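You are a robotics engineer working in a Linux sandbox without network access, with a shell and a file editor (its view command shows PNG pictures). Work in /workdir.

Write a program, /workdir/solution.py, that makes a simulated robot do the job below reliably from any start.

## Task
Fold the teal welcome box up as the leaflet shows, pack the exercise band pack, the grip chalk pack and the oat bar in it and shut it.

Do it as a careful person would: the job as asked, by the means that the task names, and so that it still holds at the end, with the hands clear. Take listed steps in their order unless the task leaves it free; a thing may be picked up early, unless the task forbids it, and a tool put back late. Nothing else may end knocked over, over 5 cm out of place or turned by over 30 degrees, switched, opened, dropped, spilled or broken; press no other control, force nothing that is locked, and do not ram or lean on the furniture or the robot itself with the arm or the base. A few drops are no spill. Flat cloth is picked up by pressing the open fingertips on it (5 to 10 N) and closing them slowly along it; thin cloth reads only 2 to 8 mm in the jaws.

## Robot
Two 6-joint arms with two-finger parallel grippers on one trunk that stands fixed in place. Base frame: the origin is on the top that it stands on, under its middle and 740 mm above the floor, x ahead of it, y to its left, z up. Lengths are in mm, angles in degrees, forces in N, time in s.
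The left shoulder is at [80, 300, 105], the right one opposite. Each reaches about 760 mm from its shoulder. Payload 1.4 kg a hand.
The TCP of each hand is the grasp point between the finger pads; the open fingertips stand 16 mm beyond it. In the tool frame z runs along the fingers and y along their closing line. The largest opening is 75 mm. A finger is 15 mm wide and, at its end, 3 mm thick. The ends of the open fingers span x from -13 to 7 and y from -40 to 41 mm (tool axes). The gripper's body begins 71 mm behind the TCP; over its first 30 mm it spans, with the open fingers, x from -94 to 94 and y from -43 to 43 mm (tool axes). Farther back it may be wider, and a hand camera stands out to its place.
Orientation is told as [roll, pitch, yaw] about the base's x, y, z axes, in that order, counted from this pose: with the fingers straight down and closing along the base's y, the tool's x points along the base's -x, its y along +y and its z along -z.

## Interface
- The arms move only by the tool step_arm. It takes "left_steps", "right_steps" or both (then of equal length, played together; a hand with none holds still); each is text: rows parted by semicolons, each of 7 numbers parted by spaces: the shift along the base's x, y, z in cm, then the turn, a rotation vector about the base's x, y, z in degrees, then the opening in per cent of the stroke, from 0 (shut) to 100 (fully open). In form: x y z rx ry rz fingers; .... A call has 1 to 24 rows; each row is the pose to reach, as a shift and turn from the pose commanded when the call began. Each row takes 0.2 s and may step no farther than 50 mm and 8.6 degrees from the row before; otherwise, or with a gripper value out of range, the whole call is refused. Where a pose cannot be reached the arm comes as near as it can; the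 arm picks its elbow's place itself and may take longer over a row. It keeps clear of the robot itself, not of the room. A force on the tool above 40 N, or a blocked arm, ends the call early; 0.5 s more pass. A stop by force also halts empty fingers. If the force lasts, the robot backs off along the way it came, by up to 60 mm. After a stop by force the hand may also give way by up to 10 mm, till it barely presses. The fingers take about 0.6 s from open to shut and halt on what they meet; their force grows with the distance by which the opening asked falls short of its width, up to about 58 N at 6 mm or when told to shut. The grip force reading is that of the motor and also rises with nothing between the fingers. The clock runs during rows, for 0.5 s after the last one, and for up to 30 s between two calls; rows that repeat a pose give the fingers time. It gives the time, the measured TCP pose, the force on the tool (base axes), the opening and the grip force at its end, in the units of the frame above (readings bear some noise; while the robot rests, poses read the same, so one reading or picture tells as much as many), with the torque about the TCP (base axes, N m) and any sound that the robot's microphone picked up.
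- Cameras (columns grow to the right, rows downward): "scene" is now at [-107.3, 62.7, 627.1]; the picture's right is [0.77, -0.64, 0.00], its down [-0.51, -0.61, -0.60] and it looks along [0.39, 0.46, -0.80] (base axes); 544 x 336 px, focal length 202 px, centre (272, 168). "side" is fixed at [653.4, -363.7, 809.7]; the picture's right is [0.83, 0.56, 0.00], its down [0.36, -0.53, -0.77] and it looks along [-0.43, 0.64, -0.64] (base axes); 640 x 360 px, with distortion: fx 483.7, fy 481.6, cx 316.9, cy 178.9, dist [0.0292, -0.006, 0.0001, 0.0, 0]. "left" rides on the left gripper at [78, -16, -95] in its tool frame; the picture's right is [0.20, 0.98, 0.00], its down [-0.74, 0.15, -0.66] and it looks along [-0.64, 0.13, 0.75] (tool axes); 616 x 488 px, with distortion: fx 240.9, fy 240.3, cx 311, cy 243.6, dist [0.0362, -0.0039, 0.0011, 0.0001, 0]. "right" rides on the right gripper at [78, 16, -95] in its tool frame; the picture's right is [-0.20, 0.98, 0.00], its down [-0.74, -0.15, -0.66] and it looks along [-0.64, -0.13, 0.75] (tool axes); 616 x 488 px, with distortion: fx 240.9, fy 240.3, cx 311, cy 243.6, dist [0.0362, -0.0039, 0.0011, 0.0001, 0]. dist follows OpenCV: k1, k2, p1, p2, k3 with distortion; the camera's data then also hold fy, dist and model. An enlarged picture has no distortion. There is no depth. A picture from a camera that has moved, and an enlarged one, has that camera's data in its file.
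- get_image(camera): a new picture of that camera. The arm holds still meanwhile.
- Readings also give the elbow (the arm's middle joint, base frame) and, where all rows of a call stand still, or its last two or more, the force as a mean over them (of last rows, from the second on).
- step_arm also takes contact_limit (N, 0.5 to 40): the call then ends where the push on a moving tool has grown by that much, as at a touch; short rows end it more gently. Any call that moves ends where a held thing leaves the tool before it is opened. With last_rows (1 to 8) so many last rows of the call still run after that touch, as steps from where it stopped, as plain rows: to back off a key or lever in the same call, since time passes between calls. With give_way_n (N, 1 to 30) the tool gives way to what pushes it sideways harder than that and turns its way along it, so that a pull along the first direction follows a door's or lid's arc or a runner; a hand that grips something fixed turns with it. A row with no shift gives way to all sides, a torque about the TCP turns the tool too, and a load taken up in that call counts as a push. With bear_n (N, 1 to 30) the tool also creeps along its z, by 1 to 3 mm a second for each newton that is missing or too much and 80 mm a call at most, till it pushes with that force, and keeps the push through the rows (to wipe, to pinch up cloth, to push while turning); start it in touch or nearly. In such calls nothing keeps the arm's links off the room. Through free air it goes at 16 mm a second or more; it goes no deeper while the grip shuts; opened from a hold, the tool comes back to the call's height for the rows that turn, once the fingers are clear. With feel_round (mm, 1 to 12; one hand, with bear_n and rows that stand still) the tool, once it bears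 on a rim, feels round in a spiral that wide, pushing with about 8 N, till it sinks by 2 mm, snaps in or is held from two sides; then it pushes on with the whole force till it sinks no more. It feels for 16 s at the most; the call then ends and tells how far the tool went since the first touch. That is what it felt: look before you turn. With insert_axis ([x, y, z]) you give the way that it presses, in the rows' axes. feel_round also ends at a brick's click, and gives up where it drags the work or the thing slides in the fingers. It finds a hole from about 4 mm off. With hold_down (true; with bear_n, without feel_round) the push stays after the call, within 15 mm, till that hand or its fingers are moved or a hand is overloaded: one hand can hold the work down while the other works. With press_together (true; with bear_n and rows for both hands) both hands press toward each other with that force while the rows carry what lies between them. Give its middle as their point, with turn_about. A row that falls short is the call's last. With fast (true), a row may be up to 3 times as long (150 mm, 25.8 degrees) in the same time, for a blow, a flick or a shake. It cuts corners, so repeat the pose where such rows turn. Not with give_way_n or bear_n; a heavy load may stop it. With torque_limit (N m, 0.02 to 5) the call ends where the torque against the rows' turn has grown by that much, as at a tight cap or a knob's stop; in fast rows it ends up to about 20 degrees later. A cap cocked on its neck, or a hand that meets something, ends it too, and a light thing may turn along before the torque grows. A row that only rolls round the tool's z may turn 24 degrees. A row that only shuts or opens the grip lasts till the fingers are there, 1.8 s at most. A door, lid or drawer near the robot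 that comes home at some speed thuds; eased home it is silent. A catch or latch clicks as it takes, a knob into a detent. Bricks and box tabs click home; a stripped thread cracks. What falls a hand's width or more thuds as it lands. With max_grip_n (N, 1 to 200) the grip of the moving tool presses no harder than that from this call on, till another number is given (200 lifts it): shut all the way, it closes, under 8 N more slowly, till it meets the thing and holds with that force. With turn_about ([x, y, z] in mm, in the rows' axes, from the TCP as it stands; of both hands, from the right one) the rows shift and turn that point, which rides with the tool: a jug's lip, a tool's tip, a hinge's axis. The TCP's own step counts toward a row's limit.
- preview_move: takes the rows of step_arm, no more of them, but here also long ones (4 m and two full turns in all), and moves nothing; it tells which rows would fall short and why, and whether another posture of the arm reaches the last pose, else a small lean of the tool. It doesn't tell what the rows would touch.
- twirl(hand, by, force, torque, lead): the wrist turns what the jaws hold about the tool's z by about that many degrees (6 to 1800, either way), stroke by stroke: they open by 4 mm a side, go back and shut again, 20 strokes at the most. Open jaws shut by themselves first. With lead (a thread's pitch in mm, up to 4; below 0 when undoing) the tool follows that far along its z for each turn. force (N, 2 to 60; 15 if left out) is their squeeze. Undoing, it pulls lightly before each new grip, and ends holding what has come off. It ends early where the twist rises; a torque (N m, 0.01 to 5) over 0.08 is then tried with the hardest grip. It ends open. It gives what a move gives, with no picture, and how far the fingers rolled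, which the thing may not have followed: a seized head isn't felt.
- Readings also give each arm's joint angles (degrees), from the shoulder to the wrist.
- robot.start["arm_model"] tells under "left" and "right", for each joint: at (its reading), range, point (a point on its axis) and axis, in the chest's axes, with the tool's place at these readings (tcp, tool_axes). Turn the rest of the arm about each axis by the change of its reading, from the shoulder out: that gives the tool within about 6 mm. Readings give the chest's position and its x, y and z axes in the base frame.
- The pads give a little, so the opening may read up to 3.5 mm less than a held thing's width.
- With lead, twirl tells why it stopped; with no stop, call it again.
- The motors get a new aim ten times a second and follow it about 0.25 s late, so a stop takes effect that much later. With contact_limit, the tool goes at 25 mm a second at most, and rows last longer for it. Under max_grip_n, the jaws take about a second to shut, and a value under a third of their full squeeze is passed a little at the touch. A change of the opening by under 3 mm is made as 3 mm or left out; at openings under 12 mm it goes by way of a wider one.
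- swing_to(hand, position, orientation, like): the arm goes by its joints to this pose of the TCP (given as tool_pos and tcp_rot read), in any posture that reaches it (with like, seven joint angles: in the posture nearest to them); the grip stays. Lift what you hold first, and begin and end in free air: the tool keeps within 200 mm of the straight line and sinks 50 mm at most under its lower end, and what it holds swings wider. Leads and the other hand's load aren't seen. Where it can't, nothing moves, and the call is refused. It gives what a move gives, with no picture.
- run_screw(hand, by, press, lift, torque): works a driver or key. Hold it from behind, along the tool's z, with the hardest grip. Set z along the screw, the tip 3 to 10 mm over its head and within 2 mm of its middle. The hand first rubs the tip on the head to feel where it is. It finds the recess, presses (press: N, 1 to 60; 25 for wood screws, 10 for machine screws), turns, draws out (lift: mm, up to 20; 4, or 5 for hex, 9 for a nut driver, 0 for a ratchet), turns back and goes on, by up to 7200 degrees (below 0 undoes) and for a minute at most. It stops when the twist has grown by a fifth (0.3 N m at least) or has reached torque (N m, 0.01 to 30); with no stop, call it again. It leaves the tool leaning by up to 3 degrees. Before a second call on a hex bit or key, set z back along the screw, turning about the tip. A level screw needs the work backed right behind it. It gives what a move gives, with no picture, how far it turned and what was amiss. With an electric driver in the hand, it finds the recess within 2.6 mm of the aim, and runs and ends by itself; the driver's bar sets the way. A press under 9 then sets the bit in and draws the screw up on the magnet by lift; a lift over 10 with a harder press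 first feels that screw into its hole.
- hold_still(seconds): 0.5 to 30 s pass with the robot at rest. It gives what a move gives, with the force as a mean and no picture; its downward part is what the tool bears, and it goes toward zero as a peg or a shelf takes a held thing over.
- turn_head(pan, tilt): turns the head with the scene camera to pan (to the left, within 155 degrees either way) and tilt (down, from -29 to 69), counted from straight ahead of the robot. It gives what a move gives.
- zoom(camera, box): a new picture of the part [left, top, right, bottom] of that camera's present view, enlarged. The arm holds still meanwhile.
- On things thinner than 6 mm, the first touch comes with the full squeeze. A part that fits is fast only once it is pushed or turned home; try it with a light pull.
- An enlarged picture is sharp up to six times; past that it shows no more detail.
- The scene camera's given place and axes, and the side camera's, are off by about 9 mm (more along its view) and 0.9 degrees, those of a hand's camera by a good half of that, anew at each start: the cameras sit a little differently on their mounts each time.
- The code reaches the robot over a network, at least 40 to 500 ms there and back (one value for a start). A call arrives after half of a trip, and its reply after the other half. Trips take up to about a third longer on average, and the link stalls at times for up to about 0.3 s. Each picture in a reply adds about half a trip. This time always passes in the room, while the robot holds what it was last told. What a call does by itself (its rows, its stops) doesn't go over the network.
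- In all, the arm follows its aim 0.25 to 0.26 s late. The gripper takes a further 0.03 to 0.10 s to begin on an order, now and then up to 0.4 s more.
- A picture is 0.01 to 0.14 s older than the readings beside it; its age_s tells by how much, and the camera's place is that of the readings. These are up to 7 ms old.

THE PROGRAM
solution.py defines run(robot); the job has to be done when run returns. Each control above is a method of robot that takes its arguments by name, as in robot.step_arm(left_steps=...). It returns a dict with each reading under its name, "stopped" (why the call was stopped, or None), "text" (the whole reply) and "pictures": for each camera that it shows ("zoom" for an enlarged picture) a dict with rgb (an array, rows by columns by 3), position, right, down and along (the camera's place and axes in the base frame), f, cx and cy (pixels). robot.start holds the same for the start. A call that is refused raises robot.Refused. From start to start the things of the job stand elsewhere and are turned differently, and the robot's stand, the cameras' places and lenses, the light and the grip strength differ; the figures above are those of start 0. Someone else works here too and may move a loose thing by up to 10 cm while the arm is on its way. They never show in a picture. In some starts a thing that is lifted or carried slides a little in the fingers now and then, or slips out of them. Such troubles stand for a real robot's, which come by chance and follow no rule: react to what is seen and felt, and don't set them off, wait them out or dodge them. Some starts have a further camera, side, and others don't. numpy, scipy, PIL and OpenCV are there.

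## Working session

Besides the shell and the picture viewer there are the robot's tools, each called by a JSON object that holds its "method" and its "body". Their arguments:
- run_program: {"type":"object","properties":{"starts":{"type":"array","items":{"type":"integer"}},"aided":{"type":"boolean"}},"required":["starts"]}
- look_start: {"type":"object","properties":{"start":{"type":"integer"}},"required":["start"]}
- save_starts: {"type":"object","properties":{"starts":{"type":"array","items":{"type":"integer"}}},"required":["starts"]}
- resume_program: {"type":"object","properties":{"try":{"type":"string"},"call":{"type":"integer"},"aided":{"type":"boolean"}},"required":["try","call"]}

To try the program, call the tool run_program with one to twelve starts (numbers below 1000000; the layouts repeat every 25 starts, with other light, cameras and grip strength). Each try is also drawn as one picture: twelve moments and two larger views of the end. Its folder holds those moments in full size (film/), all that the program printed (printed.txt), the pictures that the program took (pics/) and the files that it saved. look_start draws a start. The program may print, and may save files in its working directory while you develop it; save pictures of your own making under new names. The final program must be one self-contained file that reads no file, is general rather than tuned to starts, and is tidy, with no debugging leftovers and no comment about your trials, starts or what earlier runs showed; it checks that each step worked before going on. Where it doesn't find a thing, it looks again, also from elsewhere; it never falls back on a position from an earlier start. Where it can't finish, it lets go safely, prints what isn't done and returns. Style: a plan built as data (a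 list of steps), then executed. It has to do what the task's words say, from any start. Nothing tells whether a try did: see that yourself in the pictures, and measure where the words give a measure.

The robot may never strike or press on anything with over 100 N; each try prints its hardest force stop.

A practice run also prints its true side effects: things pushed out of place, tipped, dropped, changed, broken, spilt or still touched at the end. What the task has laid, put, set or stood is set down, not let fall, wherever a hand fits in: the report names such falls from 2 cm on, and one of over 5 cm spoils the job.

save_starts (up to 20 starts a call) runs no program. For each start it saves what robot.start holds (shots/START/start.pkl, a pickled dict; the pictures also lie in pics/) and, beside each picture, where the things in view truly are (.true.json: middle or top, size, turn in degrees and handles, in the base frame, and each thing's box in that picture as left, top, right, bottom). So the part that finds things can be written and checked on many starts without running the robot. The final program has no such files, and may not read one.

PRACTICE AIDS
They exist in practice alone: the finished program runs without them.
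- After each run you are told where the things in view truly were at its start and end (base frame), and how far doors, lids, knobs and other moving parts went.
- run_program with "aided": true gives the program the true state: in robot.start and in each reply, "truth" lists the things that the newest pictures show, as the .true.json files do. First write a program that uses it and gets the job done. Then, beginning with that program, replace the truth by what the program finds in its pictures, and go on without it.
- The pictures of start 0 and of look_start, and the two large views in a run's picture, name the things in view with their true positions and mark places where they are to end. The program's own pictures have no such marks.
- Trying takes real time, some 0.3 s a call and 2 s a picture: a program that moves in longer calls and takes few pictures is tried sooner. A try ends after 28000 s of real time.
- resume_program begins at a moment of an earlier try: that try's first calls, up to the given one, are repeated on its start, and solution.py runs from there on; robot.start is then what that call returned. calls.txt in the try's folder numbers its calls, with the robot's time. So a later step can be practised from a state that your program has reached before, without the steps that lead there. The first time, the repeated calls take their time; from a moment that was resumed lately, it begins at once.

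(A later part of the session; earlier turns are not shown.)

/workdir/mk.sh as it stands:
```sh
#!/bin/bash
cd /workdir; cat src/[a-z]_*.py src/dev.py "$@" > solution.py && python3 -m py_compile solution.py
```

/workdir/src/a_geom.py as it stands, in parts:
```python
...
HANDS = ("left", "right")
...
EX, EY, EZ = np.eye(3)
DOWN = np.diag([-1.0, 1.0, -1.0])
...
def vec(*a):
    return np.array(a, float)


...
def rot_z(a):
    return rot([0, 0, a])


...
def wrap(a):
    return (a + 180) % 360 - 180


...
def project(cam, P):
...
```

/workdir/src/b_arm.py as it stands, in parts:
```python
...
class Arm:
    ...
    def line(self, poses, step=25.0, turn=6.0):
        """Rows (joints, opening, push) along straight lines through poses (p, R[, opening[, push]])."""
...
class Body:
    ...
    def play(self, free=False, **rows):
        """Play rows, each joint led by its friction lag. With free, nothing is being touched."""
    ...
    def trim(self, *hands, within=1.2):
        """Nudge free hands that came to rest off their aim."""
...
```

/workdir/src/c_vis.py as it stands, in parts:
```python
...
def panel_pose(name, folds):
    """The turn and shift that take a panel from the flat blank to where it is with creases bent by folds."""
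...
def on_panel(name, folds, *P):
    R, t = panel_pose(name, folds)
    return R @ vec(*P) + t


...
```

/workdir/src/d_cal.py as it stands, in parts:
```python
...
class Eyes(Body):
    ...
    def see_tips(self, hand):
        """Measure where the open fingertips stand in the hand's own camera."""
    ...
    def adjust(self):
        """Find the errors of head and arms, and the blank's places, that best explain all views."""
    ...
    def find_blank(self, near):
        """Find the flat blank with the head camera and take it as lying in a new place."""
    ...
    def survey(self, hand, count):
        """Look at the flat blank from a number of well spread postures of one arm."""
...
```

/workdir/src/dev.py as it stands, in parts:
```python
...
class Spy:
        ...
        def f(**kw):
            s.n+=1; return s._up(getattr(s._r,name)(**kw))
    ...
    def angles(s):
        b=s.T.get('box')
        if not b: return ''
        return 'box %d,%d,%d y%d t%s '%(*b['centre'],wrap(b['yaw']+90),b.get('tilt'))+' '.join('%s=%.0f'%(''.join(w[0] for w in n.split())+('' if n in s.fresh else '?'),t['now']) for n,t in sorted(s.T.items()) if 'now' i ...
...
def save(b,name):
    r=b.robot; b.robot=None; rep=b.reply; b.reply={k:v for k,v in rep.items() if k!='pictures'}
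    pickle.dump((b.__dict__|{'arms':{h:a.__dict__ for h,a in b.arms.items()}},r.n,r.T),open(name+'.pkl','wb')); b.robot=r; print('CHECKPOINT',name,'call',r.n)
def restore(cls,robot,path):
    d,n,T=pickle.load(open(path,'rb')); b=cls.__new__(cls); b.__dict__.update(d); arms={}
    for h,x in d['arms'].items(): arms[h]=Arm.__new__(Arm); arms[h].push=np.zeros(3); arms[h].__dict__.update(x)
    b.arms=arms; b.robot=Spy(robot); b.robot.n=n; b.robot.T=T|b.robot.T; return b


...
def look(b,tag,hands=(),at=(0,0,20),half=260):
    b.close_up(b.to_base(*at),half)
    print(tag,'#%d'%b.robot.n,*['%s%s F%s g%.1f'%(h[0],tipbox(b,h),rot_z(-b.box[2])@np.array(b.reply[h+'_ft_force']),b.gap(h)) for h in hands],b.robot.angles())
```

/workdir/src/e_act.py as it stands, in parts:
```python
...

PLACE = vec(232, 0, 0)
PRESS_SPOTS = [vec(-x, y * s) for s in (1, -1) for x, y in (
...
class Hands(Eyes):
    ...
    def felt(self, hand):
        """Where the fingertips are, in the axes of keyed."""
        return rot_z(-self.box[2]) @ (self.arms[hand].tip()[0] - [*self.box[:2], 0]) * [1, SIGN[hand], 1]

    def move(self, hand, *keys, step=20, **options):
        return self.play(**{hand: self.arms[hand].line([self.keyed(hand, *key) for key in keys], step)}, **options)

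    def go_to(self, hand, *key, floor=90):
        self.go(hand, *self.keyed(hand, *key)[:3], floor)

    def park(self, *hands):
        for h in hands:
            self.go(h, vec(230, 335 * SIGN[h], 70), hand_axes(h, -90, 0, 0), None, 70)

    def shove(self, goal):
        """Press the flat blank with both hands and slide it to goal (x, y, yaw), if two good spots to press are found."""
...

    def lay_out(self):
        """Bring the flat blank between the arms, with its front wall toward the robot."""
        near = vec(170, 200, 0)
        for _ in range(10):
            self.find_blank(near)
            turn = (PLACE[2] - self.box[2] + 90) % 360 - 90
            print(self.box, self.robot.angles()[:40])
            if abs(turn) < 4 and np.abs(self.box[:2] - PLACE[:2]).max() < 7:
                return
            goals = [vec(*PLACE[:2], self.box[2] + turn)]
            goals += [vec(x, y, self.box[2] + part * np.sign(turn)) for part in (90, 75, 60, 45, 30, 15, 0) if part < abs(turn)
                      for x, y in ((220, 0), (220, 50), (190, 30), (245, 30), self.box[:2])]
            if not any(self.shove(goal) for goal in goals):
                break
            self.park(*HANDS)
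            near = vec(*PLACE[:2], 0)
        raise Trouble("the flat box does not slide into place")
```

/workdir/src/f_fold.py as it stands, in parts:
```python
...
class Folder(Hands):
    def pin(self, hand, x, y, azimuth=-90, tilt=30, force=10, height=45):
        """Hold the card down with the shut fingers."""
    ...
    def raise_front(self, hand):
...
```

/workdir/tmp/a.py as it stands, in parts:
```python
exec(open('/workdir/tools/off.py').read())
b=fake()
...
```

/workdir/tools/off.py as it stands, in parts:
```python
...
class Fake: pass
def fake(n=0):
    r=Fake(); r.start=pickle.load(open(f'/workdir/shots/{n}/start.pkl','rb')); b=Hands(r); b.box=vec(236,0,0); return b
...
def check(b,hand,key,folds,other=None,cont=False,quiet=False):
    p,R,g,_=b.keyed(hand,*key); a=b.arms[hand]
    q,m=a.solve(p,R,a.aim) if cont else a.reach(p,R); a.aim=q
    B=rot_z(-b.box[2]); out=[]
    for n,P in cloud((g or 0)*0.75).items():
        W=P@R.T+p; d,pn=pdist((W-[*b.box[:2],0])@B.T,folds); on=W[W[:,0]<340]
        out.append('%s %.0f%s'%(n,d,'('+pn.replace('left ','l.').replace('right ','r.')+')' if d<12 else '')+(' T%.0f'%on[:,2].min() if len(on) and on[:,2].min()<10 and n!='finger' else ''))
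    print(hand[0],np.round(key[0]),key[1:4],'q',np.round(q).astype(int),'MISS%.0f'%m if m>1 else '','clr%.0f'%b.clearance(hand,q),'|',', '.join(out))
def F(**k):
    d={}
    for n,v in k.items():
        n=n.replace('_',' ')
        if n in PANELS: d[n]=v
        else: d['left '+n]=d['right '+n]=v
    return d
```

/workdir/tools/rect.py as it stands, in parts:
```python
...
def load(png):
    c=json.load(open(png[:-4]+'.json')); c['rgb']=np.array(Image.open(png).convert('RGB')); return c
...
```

```bash
cd /workdir; cat src/f_fold.py src/dev.py exp/e8.py tools/off.py tools/mont.py
```

```text
# ------------------------------------------------------------------- folding

def crease_torque(length, angle):
    """About what a fresh crease of this length resists with at this angle, in N mm."""
    return 0.016 * length * min(angle, 12 + 0.4 * angle)


def other(hand):
    return "right" if hand == "left" else "left"


class Folder(Hands):
    def pin(self, hand, x, y, azimuth=-90, tilt=30, force=10, height=45):
        """Hold the card down with the shut fingers."""
        lean = (azimuth, tilt, 0, 0)
        self.go_to(hand, vec(x, y, height), *lean)
        self.move(hand, (vec(x, y, 12), *lean))
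        self.trim(hand, within=2)
        self.move(hand, (vec(x, y, 3), *lean), (vec(x, y, 3), *lean, -0.4 * force * EZ), step=5)
        self.move(hand, (self.felt(hand), *lean, -force * EZ))

    def unpin(self, hand, height=60):
        arm = self.arms[hand]
        p, R = arm.tip()
        self.play(**{hand: arm.line([(p, R), (p + EZ * 12, R), (p + EZ * height - R[:, 2] * [20, 20, 0], R)])})

    def scoop(self, hand, edge, inward, lean):
        """Set the fingertips on the table before a cut edge and press them against it. Returns where they are."""
        start = edge - 11 * inward
        self.go_to(hand, start + 30 * EZ, *lean)
        self.move(hand, (start + 10 * EZ, *lean))
        self.trim(hand)
        self.move(hand, (start + 3 * EZ, *lean), (start, *lean, -2 * EZ), step=5)
        z = self.felt(hand)[2] * EZ
        self.move(hand, (edge - inward + z, *lean, 4 * inward - 2 * EZ), step=2.5)
        return self.felt(hand)

    def raise_front(self, hand):
        lean = (0, 5, 180, 0)
        at = self.scoop(hand, vec(-111.5, 45, 0), EX, lean)
        look(self,'edge',[hand])
        keys = []
        for a in range(4, 141, 4):
            R = panel_pose("front", {"front": a})[0]
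            tip = on_panel("front", {"front": a}, -111, 45, 0) + [-2.5, 0, at[2]]
            keys.append((tip, *lean, R @ vec(4.5, 0, crease_torque(170, a) / 57)))
        for k in (0,6,12,18,24,30):
            self.move(hand, *keys[k:k+6]); look(self,'a%d'%(k*4+24),[hand])
        self.robot.hold_still(seconds=20); look(self,'held',[hand])
        self.move(hand, (keys[-1][0] + [-15, 0, 12], *lean), (vec(-55, 45, 70), *lean), (vec(-90, 60, 75), *lean))

    def raise_back(self, hand):
        def key(a, r, azimuth, tilt, roll):
            R = panel_pose("back", {"back": a})[0]
            return on_panel("back", {"back": a}, 54 + r, 68, -3), azimuth, tilt, roll, 0, R @ vec(0, 0, crease_torque(170, a) / r)

        self.go_to(hand, vec(180, 160, 40), -85, 80, 35, 0)
        self.move(hand, (vec(180, 150, -24), -85, 85, 40), (vec(180, 70, -24), -85, 85, 40)); look(self,'under',[hand])
        way = np.array([(0, 124, -85, 85, 40), (25, 115, -88, 85, 30), (45, 105, -92, 80, 20), (65, 90, -100, 72, 10), (85, 60, -112, 62, 0),
                        (100, 47, -115, 56, 0), (139, 46, -115, 45, 0)])
        keys = [key(a, *(np.interp(a, way[:, 0], column) for column in way.T[1:])) for a in np.linspace(0, 139, 24)]
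        for k in range(0,24,4):
            self.move(hand, *keys[k:k+4]); look(self,'a%d'%((k+3)*139/23),[hand])
        self.move(hand, *[(key(a, 46, 0, 0, 0)[0], -115, 50, 0) for a in (120, 100, 80)], (vec(90, 100, 42), -115, 50, 0), (vec(105, 165, 50), -110, 50, 0))

import pickle, os
np.set_printoptions(suppress=True, precision=1, linewidth=200)
class Spy:
    def __init__(s,robot): s._r=robot; s.start=robot.start; s.Refused=robot.Refused; s.n=0; s.T={}; s.fresh=set(); s._up(robot.start)
    def _up(s,r):
        if r.get('truth'): s.fresh=set()
        for t in r.get('truth',[]):
            k=t['name'].replace('teal welcome box','').strip() or 'box'; s.T[k]=t; s.fresh.add(k)
        if r.get('stopped'): print('STOP call',s.n,r['stopped'][:90])
        for l in r.get('text','').split('\n'):
            if ':' not in l or not any(l.startswith(x) for x in ('clock','left_','right_','chest','head','left joints','right joints')):
                if l and l!='taken' and 'stops so far' not in l and 'stopped in row' not in l and 'times;' not in l and 'enlarged' not in l: print('  TEXT',s.n,l[:200])
        return r
    def __getattr__(s,name):
        def f(**kw):
            s.n+=1; return s._up(getattr(s._r,name)(**kw))
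        return f
    def angles(s):
        b=s.T.get('box')
        if not b: return ''
        return 'box %d,%d,%d y%d t%s '%(*b['centre'],wrap(b['yaw']+90),b.get('tilt'))+' '.join('%s=%.0f'%(''.join(w[0] for w in n.split())+('' if n in s.fresh else '?'),t['now']) for n,t in sorted(s.T.items()) if 'now' in t and abs(t['now'])>1.5)
def show(b,tag,hands=HANDS):
    for h in hands:
        a=b.arms[h]; p,R=a.pose(); p1,R1=a.pose(a.aim); t=p+R[:,2]*TIP
        print(tag,h[0],'#%d'%b.robot.n,'tip',t,'off',t-p1-R1[:,2]*TIP,'dq',a.q-a.aim,'F',np.array(b.reply[h+'_ft_force']),'gap',b.gap(h))
def save(b,name):
    r=b.robot; b.robot=None; rep=b.reply; b.reply={k:v for k,v in rep.items() if k!='pictures'}
    pickle.dump((b.__dict__|{'arms':{h:a.__dict__ for h,a in b.arms.items()}},r.n,r.T),open(name+'.pkl','wb')); b.robot=r; print('CHECKPOINT',name,'call',r.n)
def restore(cls,robot,path):
    d,n,T=pickle.load(open(path,'rb')); b=cls.__new__(cls); b.__dict__.update(d); arms={}
    for h,x in d['arms'].items(): arms[h]=Arm.__new__(Arm); arms[h].push=np.zeros(3); arms[h].__dict__.update(x)
    b.arms=arms; b.robot=Spy(robot); b.robot.n=n; b.robot.T=T|b.robot.T; return b


def preview(b,h,poses):
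    a=b.arms[h]; p0,R0=a.chain(a.told)[:2]
    t='; '.join(' '.join('%.3f'%v for v in (*(p-p0)/10,*rotvec(R@R0.T),a.grip)) for p,R in poses)
    b.robot.n+=1; return b.robot._r.preview_move(**{h+'_steps':t})['text']

def tipbox(b,h):
    p,R=b.arms[h].pose(); return rot_z(-b.box[2])@(p+R[:,2]*TIP-[*b.box[:2],0])
def look(b,tag,hands=(),at=(0,0,20),half=260):
    b.close_up(b.to_base(*at),half)
    print(tag,'#%d'%b.robot.n,*['%s%s F%s g%.1f'%(h[0],tipbox(b,h),rot_z(-b.box[2])@np.array(b.reply[h+'_ft_force']),b.gap(h)) for h in hands],b.robot.angles())
def run(robot):
    b=Folder(Spy(robot)); L=b.arms['left']; A=b.arms['right']
    b.play(free=True,left=L.line([(vec(240,420,110),rot_z(30)@DOWN)]),right=A.line([(vec(250,-330,85),rot_z(60)@DOWN)]))
    b.lay_out()
    for h in HANDS:
        b.play(**{h:b.arms[h].line([(*b.arms[h].tip(),100)]*3)}); print(b.see_tips(h))
    for h in HANDS:
        b.survey(h,7); b.park(h)
    print(b.box,b.head_err,L.err,A.err,len(b.views),sep='\n'); f=b.adjust(); print(f.cost,len(f.fun))
    save(b,'cal')
    b.pin('right',0,138); look(b,'pin',['right'])
    b.raise_front('left'); look(b,'front'); save(b,'front')
    b.raise_back('left'); look(b,'back'); save(b,'back')
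import pickle,sys,glob
src=''.join(open(f).read() for f in sorted(glob.glob('/workdir/src/[a-z]_*.py'))+['/workdir/src/dev.py'])
exec(src)
class Fake: pass
def fake(n=0):
    r=Fake(); r.start=pickle.load(open(f'/workdir/shots/{n}/start.pkl','rb')); b=Hands(r); b.box=vec(236,0,0); return b
def cloud(gap,bar=94):
    parts={}
    F=[]
    for z in np.arange(12,87,5):
        w=6+22*z/87; t=3+19*z/87
        for s in (1,-1):
            for x in np.linspace(-w,w,int(w/2.5)+2): F+= [(x,s*gap/2,-z),(x,s*(gap/2+t*(1-0.0*abs(x)/w)),-z)]
            for y in np.linspace(0,t,4): F+=[(w,s*(gap/2+y),-z),(-w,s*(gap/2+y),-z)]
    parts['finger']=np.array(F)
    def boxs(x0,x1,y,z0,z1): 
        g=np.stack(np.meshgrid(np.linspace(x0,x1,int((x1-x0)/6)+1),np.linspace(-y,y,15),np.linspace(z0,z1,6)),-1).reshape(-1,3); return g
    parts['body']=np.vstack([boxs(-45,45,43,-117,-87)]+[[(33*cosd(a),33*sind(a),-z) for a in range(0,360,12) for z in range(117,215,6)]])
    parts['cam']=boxs(45,96,30,-125,-90)
    parts['bar']=boxs(-94,-45,43,-117,-87)
    return parts
DM={}
for n,(_,_,_,o) in PANELS.items():
    m=np.ones((800,800),np.uint8); cv2.fillPoly(m,[np.round(np.array(o)+400).astype(np.int32)],0); DM[n]=cv2.distanceTransform(m,cv2.DIST_L2,5)
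def pdist(P,folds):
    best=(1e9,'')
    for n in PANELS:
        R,t=panel_pose(n,folds); Q=(P-t)@R; i=np.clip(np.round(Q[:,:2]+400).astype(int),0,799)
        d=np.hypot(DM[n][i[:,1],i[:,0]],Q[:,2]-1.5).min()-1.5
        if d<best[0]: best=(d,n)
    return best
def check(b,hand,key,folds,other=None,cont=False,quiet=False):
    p,R,g,_=b.keyed(hand,*key); a=b.arms[hand]
    q,m=a.solve(p,R,a.aim) if cont else a.reach(p,R); a.aim=q
    B=rot_z(-b.box[2]); out=[]
    for n,P in cloud((g or 0)*0.75).items():
        W=P@R.T+p; d,pn=pdist((W-[*b.box[:2],0])@B.T,folds); on=W[W[:,0]<340]
        out.append('%s %.0f%s'%(n,d,'('+pn.replace('left ','l.').replace('right ','r.')+')' if d<12 else '')+(' T%.0f'%on[:,2].min() if len(on) and on[:,2].min()<10 and n!='finger' else ''))
    print(hand[0],np.round(key[0]),key[1:4],'q',np.round(q).astype(int),'MISS%.0f'%m if m>1 else '','clr%.0f'%b.clearance(hand,q),'|',', '.join(out))
def F(**k):
    d={}
    for n,v in k.items():
        n=n.replace('_',' ')
        if n in PANELS: d[n]=v
        else: d['left '+n]=d['right '+n]=v
    return d
import sys,glob
from PIL import Image, ImageDraw
# mont.py run pattern cols width [first last]
run=sys.argv[1]; pat=sys.argv[2] if len(sys.argv)>2 else '*'; cols=int(sys.argv[3]) if len(sys.argv)>3 else 3; W=int(sys.argv[4]) if len(sys.argv)>4 else 544
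if run=='last': run=sorted(glob.glob('runs/*'))[-1]
elif not run.startswith('runs'): run=sorted(glob.glob('runs/'+run+'*'))[-1]
fs=[]
for p in pat.split(','): fs+=glob.glob(f'{run}/{p}') if '.' in p else glob.glob(f'{run}/pics/*{p}*.png')
fs=sorted(f for f in set(fs) if '/000_' not in f)
if len(sys.argv)>5: fs=eval('fs['+sys.argv[5]+']')
ims=[Image.open(f).convert('RGB') for f in fs]; ims=[i.resize((W,int(i.height*W/i.width)),Image.LANCZOS) for i in ims]
rows=[ims[i:i+cols] for i in range(0,len(ims),cols)]
im=Image.new('RGB',(W*min(cols,len(ims)),sum(max(i.height for i in r) for r in rows))); y=0;k=0
for r in rows:
    for j,i in enumerate(r):
        ImageDraw.Draw(i).text((3,3),fs[k].split('/')[-1][:-4],fill=(255,255,0)); k+=1
        im.paste(i,(j*W,y))
    y+=max(i.height for i in r)
im.save('tmp/m.png'); print(run,len(fs),im.size)
```

View /workdir/start0/pics/000_side.png

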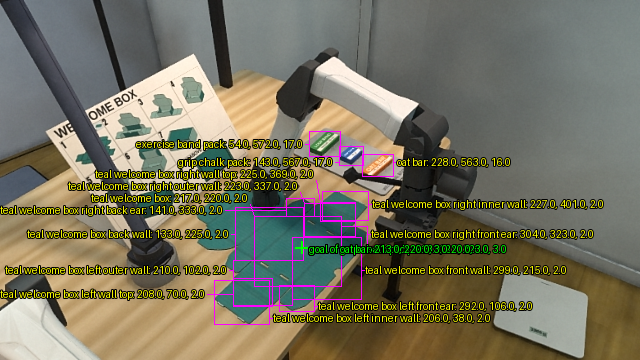

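```bash
cd /workdir; cat exp/e9.py; ls runs | tail -5; ls runs/023_start0 runs/023_start0/pics | head -80; cat shots/0/pics/*scene*.true.json | head -120
```

```text
def run(robot):
    b=restore(Folder,robot,'/workdir/runs/023_start0/cal.pkl'); L=b.arms['left']; A=b.arms['right']
    b.pin('right',18,45,-90,35,14); h='left'
    for az,tilt,roll,P,D in ((0,5,180,4.5,5),(0,0,180,4.5,5),(0,14,180,4.5,5),(0,14,180,8,5),(0,22,180,6,5),(0,5,180,8,5),(-90,0,0,6,5),(-90,15,0,6,5),(-45,15,180,6,5),(-45,15,0,6,5),(0,10,-90,6,5)):
        lean=(az,tilt,roll,0); edge=vec(-111.5,50,0); start=edge-10*EX
        try: b.go_to(h,start+20*EZ,*lean,floor=20)
        except Trouble: print('no',az,tilt,roll); continue
        b.move(h,(start+8*EZ,*lean)); b.trim(h)
        b.move(h,(start+3*EZ,*lean),(start+EZ,*lean,-D*EZ),step=5); t0=b.felt(h); z=t0[2]*EZ
        b.move(h,(edge-2*EX+z,*lean,P*EX-D*EZ),step=2.5); t1=b.felt(h); f=b.reply['left_ft_force']
        b.move(h,(t1,*lean,P*EX),(t1+[0,0,3],*lean,P*EX+1.5*EZ),(t1+[2,0,13],*lean,P*EX+2.5*EZ),step=2.5)
        print(az,tilt,roll,P,'touch',t0,'edge',t1,f,end=' '); look(b,'',[h])
        b.move(h,(b.felt(h)+[-15,0,5],*lean))
021_start0
022_start0
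023_start0
024_start0
025_start0
runs/023_start0:
back.pkl
cal.pkl
calls.txt
film
film.png
front.pkl
pics
printed.txt
solution.py

runs/023_start0/pics:
000_left.json
000_left.png
000_right.json
000_right.png
000_scene.json
000_scene.png
000_side.json
000_side.png
003_scene.json
003_scene.png
004_zoom.json
004_zoom.png
020_scene.json
020_scene.png
021_zoom.json
021_zoom.png
035_scene.json
035_scene.png
036_zoom.json
036_zoom.png
050_scene.json
050_scene.png
051_zoom.json
051_zoom.png
065_scene.json
065_scene.png
066_zoom.json
066_zoom.png
078_scene.json
078_scene.png
079_zoom.json
079_zoom.png
090_scene.json
090_scene.png
091_zoom.json
091_zoom.png
093_zoom.json
093_zoom.png
095_zoom.json
095_zoom.png
098_left.json
098_left.png
100_left.json
100_left.png
103_left.json
103_left.png
105_left.json
105_left.png
107_left.json
107_left.png
110_left.json
110_left.png
112_left.json
112_left.png
116_right.json
116_right.png
118_right.json
118_right.png
121_right.json
121_right.png
123_right.json
123_right.png
125_right.json
125_right.png
128_right.json
128_right.png
131_right.json
131_right.png
{"time_s": 0.0, "things": [{"name": "teal welcome box", "centre": [217.0, 220.0, 2.0], "size": [176.0, 108.0, 3.0], "yaw": 87.0, "tilt": 0, "foot_top_z": [0.0, 3.0], "box": [285, 177, 343, 231]}, {"name": "exercise band pack", "centre": [54.0, 572.0, 17.0], "size": [95.0, 42.0, 17.0], "yaw": 91.0, "tilt": 0, "foot_top_z": [8.0, 25.0], "box": [207, 150, 230, 172]}, {"name": "teal welcome box inside", "top": [213.0, 220.0, 3.0], "size": [132.0, 81.0], "yaw": 87.0}, {"name": "grip chalk pack", "centre": [143.0, 567.0, 17.0], "size": [55.0, 40.0, 17.0], "yaw": 87.0, "tilt": 0, "foot_top_z": [8.0, 25.0], "box": [230, 143, 246, 158]}, {"name": "oat bar", "centre": [228.0, 563.0, 16.0], "size": [100.0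, 32.0, 16.0], "yaw": 84.0, "tilt": 0, "foot_top_z": [8.0, 24.0], "box": [247, 132, 265, 151]}, {"name": "teal welcome box right front ear", "centre": [304.0, 323.0, 2.0], "handles": [[302.0, 342.0, 2.0]], "moves": "turns", "axis": [1.0, -0.06, 0.0], "pivot": [305.0, 299.0, 2.0], "now": -0.0, "shut_open": [90.0, 0.0], "box": [301, 164, 318, 177]}, {"name": "teal welcome box front wall", "centre": [299.0, 215.0, 2.0], "moves": "turns", "axis": [-0.06, -1.0, 0.0], "pivot": [270.0, 217.0, 2.0], "now": 0.0, "shut_open": [90.0, 0.0], "box": [309, 170, 354, 211]}, {"name": "teal welcome box right outer wall", "centre": [223.0, 337.0, 2.0], "moves": "turns", "axis": [1.0, -0.06, 0.0], "pivot": [222.0, 308.0, 2.0], "now": -0.0, "shut_open": [90.0, 0.0], "box": [285, 166, 308, 190]}, {"name": "teal welcome box right wall top", "centre": [225.0, 369.0, 2.0], "moves": "turns", "axis": [1.0, -0.06, 0.0], "pivot": [225.0, 366.0, 2.0], "now": 0.0, "shut_open": [90.0, 0.0]}, {"name": "teal welcome box right inner wall", "centre": [227.0, 401.0, 2.0], "handles": [[229.0, 422.0, 2.0]], "moves": "turns", "axis": [1.0, -0.06, 0.0], "pivot": [226.0, 373.0, 2.0], "now": 0.0, "shut_open": [90.0, 0.0]}, {"name": "teal welcome box left front ear", "centre": [292.0, 106.0, 2.0], "handles": [[287.0, 88.0, 2.0]], "moves": "turns", "axis": [-1.0, 0.06, 0.0], "pivot": [295.0, 130.0, 2.0], "now": -0.0, "shut_open": [90.0, 0.0], "box": [343, 202, 362, 222]}, {"name": "teal welcome box right back ear", "centre": [141.0, 333.0, 2.0], "handles": [[146.0, 351.0, 2.0]], "moves": "turns", "axis": [1.0, -0.06, 0.0], "pivot": [138.0, 309.0, 2.0], "now": 0.0, "shut_open": [90.0, 0.0]}, {"name": "teal welcome box left outer wall", "centre": [210.0, 102.0, 2.0], "moves": "turns", "axis": [-1.0, 0.06, 0.0], "pivot":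 [211.0, 132.0, 2.0], "now": -0.0, "shut_open": [90.0, 0.0], "box": [320, 212, 358, 247]}, {"name": "teal welcome box back wall", "centre": [133.0, 225.0, 2.0], "moves": "turns", "axis": [0.06, 1.0, 0.0], "pivot": [163.0, 223.0, 2.0], "now": -0.0, "shut_open": [90.0, 0.0], "box": [278, 192, 319, 241]}, {"name": "teal welcome box left wall top", "centre": [208.0, 70.0, 2.0], "moves": "turns", "axis": [-1.0, 0.06, 0.0], "pivot": [208.0, 74.0, 2.0], "now": 0.0, "shut_open": [90.0, 0.0], "box": [335, 226, 358, 247]}, {"name": "teal welcome box left inner wall", "centre": [206.0, 38.0, 2.0], "handles": [[204.0, 18.0, 2.0]], "moves": "turns", "axis": [-1.0, 0.06, 0.0], "pivot": [207.0, 67.0, 2.0], "now": 0.0, "shut_open": [90.0, 0.0], "box": [336, 228, 372, 263]}]}
```

```bash
cd /workdir; cat tools/rect.py; cat > tools/edge.py <<'E'
exec(open('/workdir/tools/off.py').read())
from PIL import Image
ims=[]
for n in range(0,24):
    s=pickle.load(open(f'/workdir/shots/{n}/start.pkl','rb'))
    cam=s['pictures'].get('side') or s['pictures']['scene']
    X,Y=np.meshgrid(np.arange(520,-100,-4.),np.arange(700,-400,-4.),indexing='ij')
    uv=project(cam,np.dstack([X,Y,X*0])).astype(np.float32)
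    im=cv2.remap(cam['rgb'],uv[...,0],uv[...,1],cv2.INTER_LINEAR)
    r=int((520-335)/4); im[r,::4]=(255,0,0)
    cv2.putText(im,str(n)+('s' if 'side' in s['pictures'] else ''),(2,12),0,0.45,(255,255,0))
    ims.append(im)
Image.fromarray(np.vstack([np.hstack(ims[i:i+4]) for i in range(0,24,4)])).save('tmp/m.png')
E
python3 tools/edge.py
```

```text
import numpy as np, cv2, pickle, json
from PIL import Image
def proj(c,P):
    d=np.asarray(P,float)-np.asarray(c['position']); z=d@np.asarray(c['along']); x=d@np.asarray(c['right'])/z; y=d@np.asarray(c['down'])/z
    if 'dist' in c:
        k1,k2,p1,p2,k3=c['dist']; r2=x*x+y*y; k=1+k1*r2+k2*r2*r2
        x,y=x*k+2*p1*x*y+p2*(r2+2*x*x), y*k+p1*(r2+2*y*y)+2*p2*x*y
    u=c['cx']+c['f']*x; v=c['cy']+c.get('fy',c['f'])*y
    u=np.where(z>1,u,-1e4)
    return np.stack([u,v],-1)
def load(png):
    c=json.load(open(png[:-4]+'.json')); c['rgb']=np.array(Image.open(png).convert('RGB')); return c
def rect(c,x0,x1,y0,y1,s,z=0):
    X,Y=np.meshgrid(np.arange(x1,x0,-s),np.arange(y1,y0,-s),indexing='ij')
    uv=proj(c,np.stack([X,Y,X*0+z],-1)).astype(np.float32)
    return cv2.remap(c['rgb'],uv[...,0],uv[...,1],cv2.INTER_LINEAR)
```

View /workdir/tmp/m.png

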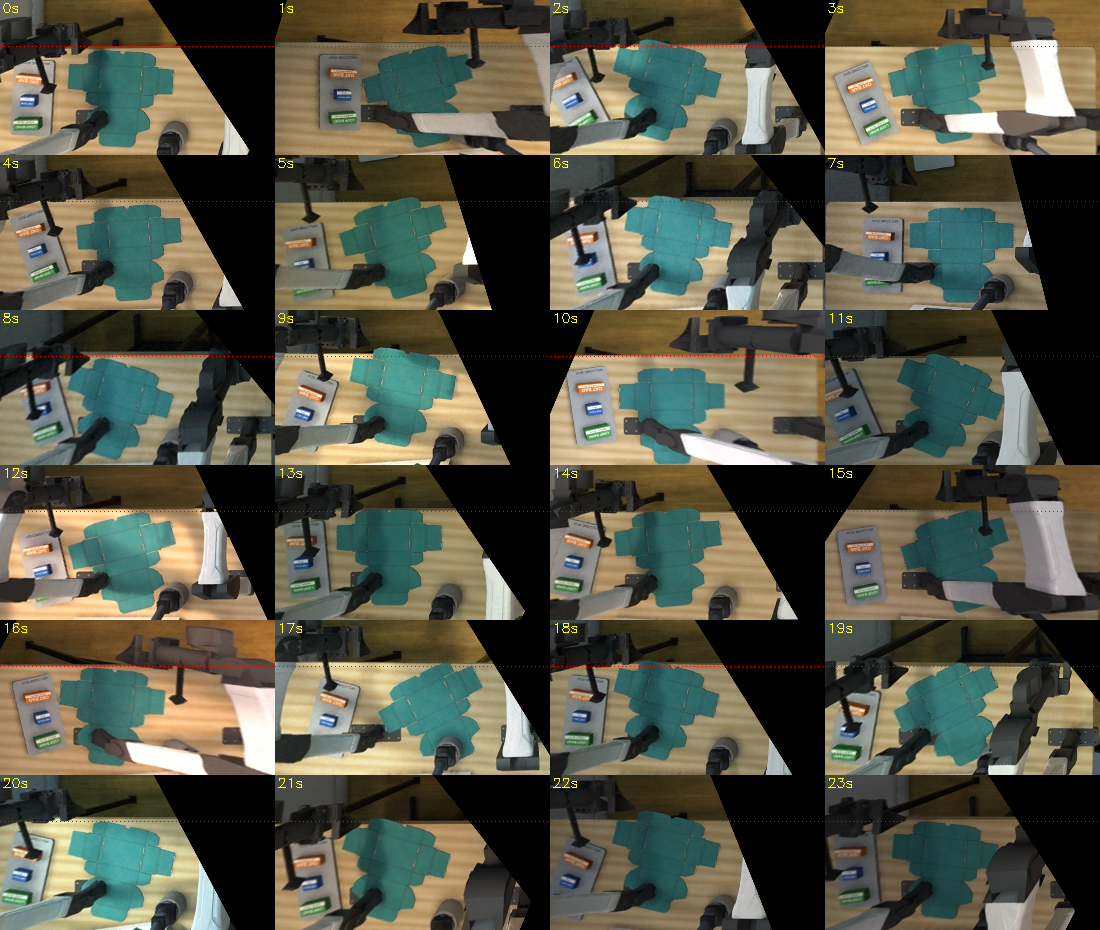

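```bash
cd /workdir; cat > tmp/t1.py <<'E'
exec(open('/workdir/tools/off.py').read())
b=fake(); b.box=vec(262,10,180)
print(b.arms['left'].lo,b.arms['left'].hi)
for az,tilt,roll in ((0,25,0),(0,25,180),(0,25,90),(0,25,-90),(30,35,0),(45,45,0),(60,55,0),(0,40,0),(0,40,180)):
    for a in (0,60,139):
        P=on_panel('front',{'front':a},-104,-45,-8)
        check(b,'left',(P,az,tilt,roll,0),F(front=a))
for k in ((30,-55,3),):
    check(b,'right',(vec(*k),90,40,0,0),F(front=139))
E
python3 tmp/t1.py
```

```text
[-146.5  -86.5    3.5  -86.5    3.5 -116.5] [171.5 116.5 173.5  86.5 176.5 116.5]
l [-104.  -45.   -8.] (0, 25, 0) q [ 37  55  55  86  75 -55] MISS11 clr179 | finger -1(front), body 73, cam 77, bar 73
l [-87. -45.  40.] (0, 25, 0) q [ 38  45  62  86  75 -53] MISS20 clr171 | finger 3(front), body 77, cam 81, bar 77
l [-22. -45.  41.] (0, 25, 0) q [ 44  39  72  86  73 -49] MISS3 clr156 | finger 18, body 93, cam 96, bar 93
l [-104.  -45.   -8.] (0, 25, 180) q [ 28  48  69  86  79 115]  clr205 | finger -1(front), body 73, cam 77, bar 74
l [-87. -45.  40.] (0, 25, 180) q [ 29  38  75  86  78 116] MISS9 clr200 | finger 3(front), body 77, cam 80, bar 78
l [-22. -45.  41.] (0, 25, 180) q [ 32  29  89  84  76 116] MISS10 clr192 | finger 18, body 93, cam 95, bar 93
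l [-104.  -45.   -8.] (0, 25, 90) q [30 58 53 86 77 29] MISS13 clr136 | finger -0(front), body 73, cam 90, bar 85
l [-87. -45.  40.] (0, 25, 90) q [31 48 61 86 77 30] MISS20 clr133 | finger 2(front), body 77, cam 88, bar 94
l [-22. -45.  41.] (0, 25, 90) q [36 42 72 86 76 33] MISS1 clr130 | finger 17, body 92, cam 101, bar 104
l [-104.  -45.   -8.] (0, 25, -90) q [  43   39   78   76   81 -116] MISS66 clr193 | finger -0(front), body 73, cam 87, bar 87
l [-87. -45.  40.] (0, 25, -90) q [  45   34   76   84   81 -116] MISS62 clr192 | finger 2(front), body 77, cam 96, bar 85
l [-22. -45.  41.] (0, 25, -90) q [  50   22   93   77   78 -116] MISS47 clr189 | finger 17, body 92, cam 107, bar 98
l [-104.  -45.   -8.] (30, 35, 0) q [ 29  58  54  86  61 -35] MISS6 clr145 | finger -1(front), body 58, cam 60, bar 83
l [-87. -45.  40.] (30, 35, 0) q [ 30  48  61  86  60 -33] MISS12 clr136 | finger 1(front), body 65, cam 66, bar 89
l [-22. -45.  41.] (30, 35, 0) q [ 34  38  77  81  59 -30]  clr133 | finger 16, body 77, cam 75, bar 104
l [-104.  -45.   -8.] (45, 45, 0) q [ 23  59  57  85  49 -29]  clr140 | finger -1(front), body 43, cam 42, bar 83
l [-87. -45.  40.] (45, 45, 0) q [ 24  50  62  86  49 -28] MISS3 clr127 | finger -0(front), body 50, cam 52, bar 92
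l [-22. -45.  41.] (45, 45, 0) q [ 28  36  86  74  47 -23]  clr133 | finger 13, body 54, cam 58, bar 95
l [-104.  -45.   -8.] (60, 55, 0) q [ 18  52  74  70  37 -20]  clr164 | finger -1(front), body 22, cam 22, bar 75
l [-87. -45.  40.] (60, 55, 0) q [ 19  44  77  74  37 -19]  clr145 | finger -1(front), body 32, cam 35, bar 86
l [-22. -45.  41.] (60, 55, 0) q [ 22  30 100  60  36 -13]  clr136 | finger 9(front), body 33, cam 41, bar 75
l [-104.  -45.   -8.] (0, 40, 0) q [ 34  55  58  86  68 -58] MISS41 clr181 | finger -1(front), body 73, cam 77, bar 73
l [-87. -45.  40.] (0, 40, 0) q [ 35  45  64  86  68 -55] MISS49 clr174 | finger 6(front), body 79, cam 83, bar 79
l [-22. -45.  41.] (0, 40, 0) q [ 40  40  75  86  65 -52] MISS30 clr159 | finger 20, body 95, cam 98, bar 95
l [-104.  -45.   -8.] (0, 40, 180) q [ 25  50  71  86  72 113] MISS29 clr204 | finger -1(front), body 73, cam 76, bar 74
l [-87. -45.  40.] (0, 40, 180) q [ 26  40  77  86  71 115] MISS37 clr199 | finger 6(front), body 79, cam 82, bar 80
l [-22. -45.  41.] (0, 40, 180) q [ 30  34  89  86  69 116] MISS21 clr186 | finger 20, body 95, cam 98, bar 95
r [ 30. -55.   3.] (90, 40, 0) q [ 33   2 141  13  57  40]  clr70 | finger 6(floor), body 18, cam 50, bar 16
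```

```bash
cd /workdir; python3 - <<'E'
import re
s=open('src/e_act.py').read()
s=s.replace('''    def lay_out(self):
        """Bring the flat blank between the arms, with its front wall toward the robot."""
        near = vec(170, 200, 0)
        for _ in range(10):
            self.find_blank(near)
            turn = (PLACE[2] - self.box[2] + 90) % 360 - 90
            print(self.box, self.robot.angles()[:40])
            if abs(turn) < 4 and np.abs(self.box[:2] - PLACE[:2]).max() < 7:
                return
            goals = [vec(*PLACE[:2], self.box[2] + turn)]
            goals += [vec(x, y, self.box[2] + part * np.sign(turn)) for part in (90, 75, 60, 45, 30, 15, 0) if part < abs(turn)
                      for x, y in ((220, 0), (220, 50), (190, 30), (245, 30), self.box[:2])]
            if not any(self.shove(goal) for goal in goals):
                break
            self.park(*HANDS)
            near = vec(*PLACE[:2], 0)
''','''    def lay_out(self):
        """Bring the flat blank between the arms, with its front wall over the table's edge."""
        near = vec(170, 200, 0)
        for _ in range(10):
            self.find_blank(near)
            way = BRINK - self.box
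            way[2] = wrap(way[2])
            print(self.box, self.robot.angles()[:40])
            if (np.abs(way) < [7, 25, 5]).all():
                return
            if not any(self.shove(self.box + way * part) for part in (1.15, 1, 0.8, 0.6, 0.4, 0.2)):
                break
            self.park(*HANDS)
            near = vec(200, self.box[1] / 2, 0)
''').replace('PLACE = vec(232, 0, 0)','BRINK = vec(262, 10, 180)\nPLACE = vec(232, 0, 0)')
open('src/e_act.py','w').write(s)
s=open('src/f_fold.py').read()
i=s.index('    def raise_front'); 
s=s[:i]+'''    def raise_front(self, hand):
        lean, edge = (45, 42, 0, 0), vec(-111.5, -45, 0)
        self.go_to(hand, edge + [-18, 0, 35], *lean)
        self.move(hand, (edge + [-14, 0, -10], *lean))
        self.trim(hand)
        self.move(hand, (edge + [-2, 0, -10], *lean, 3.5 * EX), step=3)
        grasp = self.felt(hand) - edge
        look(self,'edge',[hand]); print(grasp)
        keys = []
        for a in range(5, 176, 5):
            R, late = panel_pose("front", {"front": a})[0], np.clip((a - 85) / 30, 0, 1)
            tip = (on_panel("front", {"front": a}, *edge) + grasp) * (1 - late) + late * on_panel("front", {"front": a}, -101, -45, -5)
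            keys.append((tip, *lean, R @ vec(3.5 - 3 * late, 0, 2.7 * min(1, a / 15))))
        for k in range(0,28,4):
            self.move(hand, *keys[k:k+4]); look(self,'a%d'%(k*5+20),[hand])
        self.keys=keys
'''
open('src/f_fold.py','w').write(s)
E
cat > exp/e10.py <<'E'
def run(robot):
    b=Folder(Spy(robot)); L=b.arms['left']; A=b.arms['right']
    b.play(free=True,left=L.line([(vec(240,420,110),rot_z(30)@DOWN)]),right=A.line([(vec(250,-330,85),rot_z(60)@DOWN)]))
    b.lay_out()
    for h in HANDS:
        b.play(**{h:b.arms[h].line([(*b.arms[h].tip(),100)]*3)}); print(b.see_tips(h))
    for h in HANDS:
        b.survey(h,7); b.park(h)
    print(b.box,b.head_err,L.err,A.err,len(b.views),sep='\n'); f=b.adjust(); print(f.cost,len(f.fun))
    save(b,'cal')
    b.pin('right',30,-55,90,35,12); look(b,'pin',['right'])
    b.raise_front('left'); save(b,'front140')
    for k in b.keys[28:33]:
        s=b.move('left',k); look(b,'more',['left'])
        if s or np.linalg.norm(b.reply['left_ft_force'])>14: break
    b.move('left',*b.keys[26:17:-2],(vec(-90,-45,75),45,42,0,0)); look(b,'rest',['left'])
E
./mk.sh exp/e10.py
```

```text
(no output)
```

{"method": "run_program", "body": {"starts": [0], "aided": true}}

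```text
start 0: the program crashed; ended at 128 s after 84 calls; force stops 0; side effects: welcome is still touched; picture: runs/026_start0/film.png
truly, at the start (base frame, mm): teal welcome box middle [217.0, 220.0, 2.0], turned 87.0 degrees; exercise band pack middle [54.0, 572.0, 17.0], turned 91.0 degrees; teal welcome box inside top [213.0, 220.0, 3.0], turned 87.0 degrees; grip chalk pack middle [143.0, 567.0, 17.0], turned 87.0 degrees; oat bar middle [228.0, 563.0, 16.0], turned 84.0 degrees; teal welcome box right front ear middle [304.0, 323.0, 2.0], turned to -0.0 degrees (shut 90.0, open 0.0); teal welcome box front wall middle [299.0, 215.0, 2.0], turned to 0.0 degrees (shut 90.0, open 0.0); teal welcome box right outer wall middle [223.0, 337.0, 2.0], turned to -0.0 degrees (shut 90.0, open 0.0); teal welcome box right wall top middle [225.0, 369.0, 2.0], turned to 0.0 degrees (shut 90.0, open 0.0); teal welcome box right inner wall middle [227.0, 401.0, 2.0], turned to 0.0 degrees (shut 90.0, open 0.0); teal welcome box left front ear middle [292.0, 106.0, 2.0], turned to -0.0 degrees (shut 90.0, open 0.0); teal welcome box right back ear middle [141.0, 333.0, 2.0], turned to 0.0 degrees (shut 90.0, open 0.0); teal welcome box left outer wall middle [210.0, 102.0, 2.0], turned to -0.0 degrees (shut 90.0, open 0.0); teal welcome box back wall middle [133.0, 225.0, 2.0], turned to -0.0 degrees (shut 90.0, open 0.0); teal welcome box left wall top middle [208.0, 70.0, 2.0], turned to 0.0 degrees (shut 90.0, open 0.0); teal welcome box left inner wall middle [206.0, 38.0, 2.0], turned to 0.0 degrees (shut 90.0, open 0.0)
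truly, at the end (base frame, mm): teal welcome box middle [261.0, 13.0, 2.0], turned 90.0 degrees; exercise band pack middle [54.0, 572.0, 17.0], turned 91.0 degrees; teal welcome box inside top [257.0, 13.0, 3.0], turned 90.0 degrees; grip chalk pack middle [143.0, 567.0, 17.0], turned 87.0 degrees; oat bar middle [228.0, 563.0, 16.0], turned 84.0 degrees; teal welcome box left outer wall middle [260.0, -105.0, 2.0], turned to 0.1 degrees (shut 90.0, open 0.0); teal welcome box left back ear middle [178.0, -95.0, 2.0], turned to 0.2 degrees (shut 90.0, open 0.0); teal welcome box back wall middle [178.0, 14.0, 2.0], turned to 0.0 degrees (shut 90.0, open 0.0); teal welcome box left wall top middle [260.0, -137.0, 2.0], turned to -0.1 degrees (shut 90.0, open 0.0); teal welcome box left inner wall middle [259.0, -169.0, 2.0], turned to 0.1 degrees (shut 90.0, open 0.0); teal welcome box left front ear middle [342.0, -96.0, 2.0], turned to 0.0 degrees (shut 90.0, open 0.0); teal welcome box front wall middle [344.0, 12.0, 2.0], turned to 0.1 degrees (shut 90.0, open 0.0); teal welcome box left lid wing middle [95.0, -84.0, 2.0], turned to 0.0 degrees (shut 90.0, open 0.0); teal welcome box lid middle [96.0, 14.0, 2.0], turned to -0.0 degrees (shut 90.0, open 0.0); teal welcome box right inner wall middle [262.0, 195.0, 2.0], turned to 0.1 degrees (shut 90.0, open 0.0); teal welcome box right back ear middle [180.0, 122.0, 2.0], turned to 0.1 degrees (shut 90.0, open 0.0)
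truly, parts that move: teal welcome box right front ear turns from 90 (shut) to 0 (open) degrees: -0 at the start, -0 to 0.2 on the way, 0.2 at the end; teal welcome box front wall turns from 90 (shut) to 0 (open) degrees: 0 at the start, 0 to 0.1 on the way, 0.1 at the end; teal welcome box right outer wall turns from 90 (shut) to 0 (open) degrees: -0 at the start, -0 to 0.1 on the way, 0 at the end; teal welcome box right wall top turns from 90 (shut) to 0 (open) degrees: 0 at the start, -0.2 to 0.4 on the way, -0.1 at the end; teal welcome box right inner wall turns from 90 (shut) to 0 (open) degrees: 0 at the start, 0 to 0.2 on the way, 0.1 at the end; teal welcome box left front ear turns from 90 (shut) to 0 (open) degrees: -0 at the start, -0 to -0 on the way, 0 at the end; teal welcome box right back ear turns from 90 (shut) to 0 (open) degrees: 0 at the start, 0 to 0.1 on the way, 0.1 at the end; teal welcome box left outer wall turns from 90 (shut) to 0 (open) degrees: -0 at the start, -0.1 to 0.1 on the way, 0.1 at the end
[214.6 210.5 176.4] box 217,220,2 y177 t0 
[232.5  40.8 159. ] box 234,47,2 y159 t0 
[252.8  14.5 177.4] box 251,18,2 y177 t0 
[ 264.4   10.9 -180.3] box 261,13,2 y179 t0 
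True
True
[ 260.3   11.  -180.8]
[-3.4 -4.6  1.8 -0.5  0.7 -0.3]
[-3.5 -5.4  1.8 -0.  -0.1 -0.5  0.   0.   0.4 -2.2 -0.8  0.5 -7.5  0.8 -0.9  0.4 -1.2 -0.   0.5 -0.2 -0.9  0.1  0.4  0.1  0.   0.2]
[ 3.   4.4  2.8  0.7 -0.1  0.6 -1.   0.4  0.8  3.  -1.9  0.1 13.1 -3.2 -1.7 -0.8 -0.9 -0.1  0.7 -0.2 -0.6  0.5 -0.   0.2  0.   0.1]
18
108.67381448982842 174
CHECKPOINT cal call 77
pin #84 r[33.7 55.5  3.7] F[-2.2 -3.9  6.7] g0.0 box 261,13,2 y-180 t0 
Traceback (most recent call last):
  File "solution.py", line 900, in run
    b.raise_front('left'); save(b,'front140')
    ~~~~~~~~~~~~~^^^^^^^^
  File "solution.py", line 830, in raise_front
    self.go_to(hand, edge + [-18, 0, 35], *lean)
    ~~~~~~~~~~^^^^^^^^^^^^^^^^^^^^^^^^^^^^^^^^^^
  File "solution.py", line 738, in go_to
    self.go(hand, *self.keyed(hand, *key)[:3], floor)
    ~~~~~~~^^^^^^^^^^^^^^^^^^^^^^^^^^^^^^^^^^^^^^^^^^
  File "solution.py", line 722, in go
    raise Trouble(f"the {hand} arm does not reach {np.round(p)}")
<run_path>.Trouble: the left arm does not reach [390.  54.  35.]
```

```bash
cd /workdir; cat > tmp/t1.py <<'E'
exec(open('/workdir/tools/off.py').read())
r=Fake(); r.start={}
b=restore(Hands,r,'/workdir/runs/026_start0/cal.pkl')
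for az,tilt,roll in ((55,45,0),(58,50,0),(60,55,0),(60,50,30),(60,50,-30),(60,50,180)):
    for P,a in ((vec(-129,-45,35),0),(vec(-113,-45,-10),0),(vec(-85,-45,40),60),(vec(-22,-45,35),139)):
        check(b,'left',(P,az,tilt,roll,0),F(front=a))
E
python3 tmp/t1.py
```

```text
Traceback (most recent call last):
  File "/workdir/tmp/t1.py", line 3, in <module>
    b=restore(Hands,r,'/workdir/runs/026_start0/cal.pkl')
  File "<string>", line 876, in restore
  File "<string>", line 848, in __init__
AttributeError: 'Fake' object has no attribute 'Refused'
```

```bash
cd /workdir; cat >> tools/off.py <<'E'
def saved(path,cls=None):
    r=Fake(); r.start={}; r.Refused=Exception; return restore(cls or Hands,r,'/workdir/runs/'+path)
E
sed -i "2,3d" tmp/t1.py; sed -i "1a b=saved('026_start0/cal.pkl')" tmp/t1.py; python3 tmp/t1.py
```

```text
l [-129.  -45.   35.] (55, 45, 0) q [ 20  56  53  86  47 -20] MISS6 clr125 | finger 40, body 80, cam 81, bar 124
l [-113.  -45.  -10.] (55, 45, 0) q [ 21  57  62  79  47 -21]  clr146 | finger -1(front), body 38, cam 37, bar 87
l [-85. -45.  40.] (55, 45, 0) q [ 22  46  69  81  47 -19]  clr131 | finger -1(front), body 42, cam 45, bar 88
l [-22. -45.  35.] (55, 45, 0) q [ 26  32  93  67  46 -15]  clr133 | finger 6(front), body 41, cam 49, bar 84
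l [-129.  -45.   35.] (58, 50, 0) q [ 18  57  54  86  42 -21] MISS4 clr125 | finger 39, body 72, cam 74, bar 120
l [-113.  -45.  -10.] (58, 50, 0) q [ 19  57  64  77  42 -21]  clr148 | finger -1(front), body 32, cam 31, bar 85
l [-85. -45.  40.] (58, 50, 0) q [ 20  46  72  79  42 -20]  clr134 | finger -1(front), body 36, cam 40, bar 85
l [-22. -45.  35.] (58, 50, 0) q [ 23  33  96  65  41 -15]  clr133 | finger 5(front), body 34, cam 42, bar 77
l [-129.  -45.   35.] (60, 55, 0) q [ 17  58  55  86  37 -22] MISS4 clr125 | finger 38, body 65, cam 66, bar 116
l [-113.  -45.  -10.] (60, 55, 0) q [ 18  58  65  78  37 -23]  clr148 | finger -1(front), body 27, cam 27, bar 83
l [-85. -45.  40.] (60, 55, 0) q [ 19  47  73  79  37 -21]  clr135 | finger -1(front), body 30, cam 34, bar 84
l [-22. -45.  35.] (60, 55, 0) q [ 22  34  98  64  36 -16]  clr133 | finger 4(front), body 27, cam 35, bar 70
l [-129.  -45.   35.] (60, 50, 30) q [16 58 56 85 42  8]  clr117 | finger 41, body 77, cam 89, bar 101
l [-113.  -45.  -10.] (60, 50, 30) q [17 57 69 73 42  9]  clr138 | finger -1(front), body 31, cam 43, bar 75
l [-85. -45.  40.] (60, 50, 30) q [18 46 77 75 42 10]  clr127 | finger -1(front), body 37, cam 51, bar 72
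l [-22. -45.  35.] (60, 50, 30) q [ 21  33 100  62  41  14]  clr131 | finger 5(front), body 40, cam 56, bar 54
l [-129.  -45.   35.] (60, 50, -30) q [ 20  53  57  86  41 -47]  clr167 | finger 38, body 75, cam 64, bar 129
l [-113.  -45.  -10.] (60, 50, -30) q [ 20  51  71  73  41 -46]  clr189 | finger -1(front), body 34, cam 29, bar 85
l [-85. -45.  40.] (60, 50, -30) q [ 22  41  77  76  41 -44]  clr177 | finger -1(front), body 37, cam 36, bar 85
l [-22. -45.  35.] (60, 50, -30) q [ 25  28 100  62  40 -39]  clr161 | finger 5(front), body 36, cam 33, bar 95
l [-129.  -45.   35.] (60, 50, 180) q [  9  50  86  86  33 116] MISS66 clr192 | finger 39, body 70, cam 122, bar 65
l [-113.  -45.  -10.] (60, 50, 180) q [ 10  57  85  86  34 116] MISS61 clr194 | finger -1(front), body 30, cam 86, bar 26
l [-85. -45.  40.] (60, 50, 180) q [ 10  45  96  86  33 116] MISS63 clr179 | finger -1(front), body 34, cam 86, bar 33
l [-22. -45.  35.] (60, 50, 180) q [ 12  39 108  85  34 116] MISS63 clr154 | finger 4(front), body 33, cam 83, bar 33
```

```bash
cd /workdir; sed -i 's/lean, edge = (45, 42, 0, 0)/lean, edge = (60, 50, -30, 0)/' src/f_fold.py
cat > exp/e11.py <<'E'
def run(robot):
    b=restore(Folder,robot,'/workdir/runs/026_start0/cal.pkl'); L=b.arms['left']; A=b.arms['right']
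    b.pin('right',30,-55,90,35,12); look(b,'pin',['right'])
    b.raise_front('left'); save(b,'front140')
    for k in b.keys[28:33]:
        s=b.move('left',k); look(b,'more',['left'])
        if s or np.linalg.norm(b.reply['left_ft_force'])>14: break
    b.move('left',*b.keys[26:17:-2],(vec(-90,-45,75),60,50,-30,0)); look(b,'rest',['left'])
E
./mk.sh exp/e11.py
```

```text
(no output)
```

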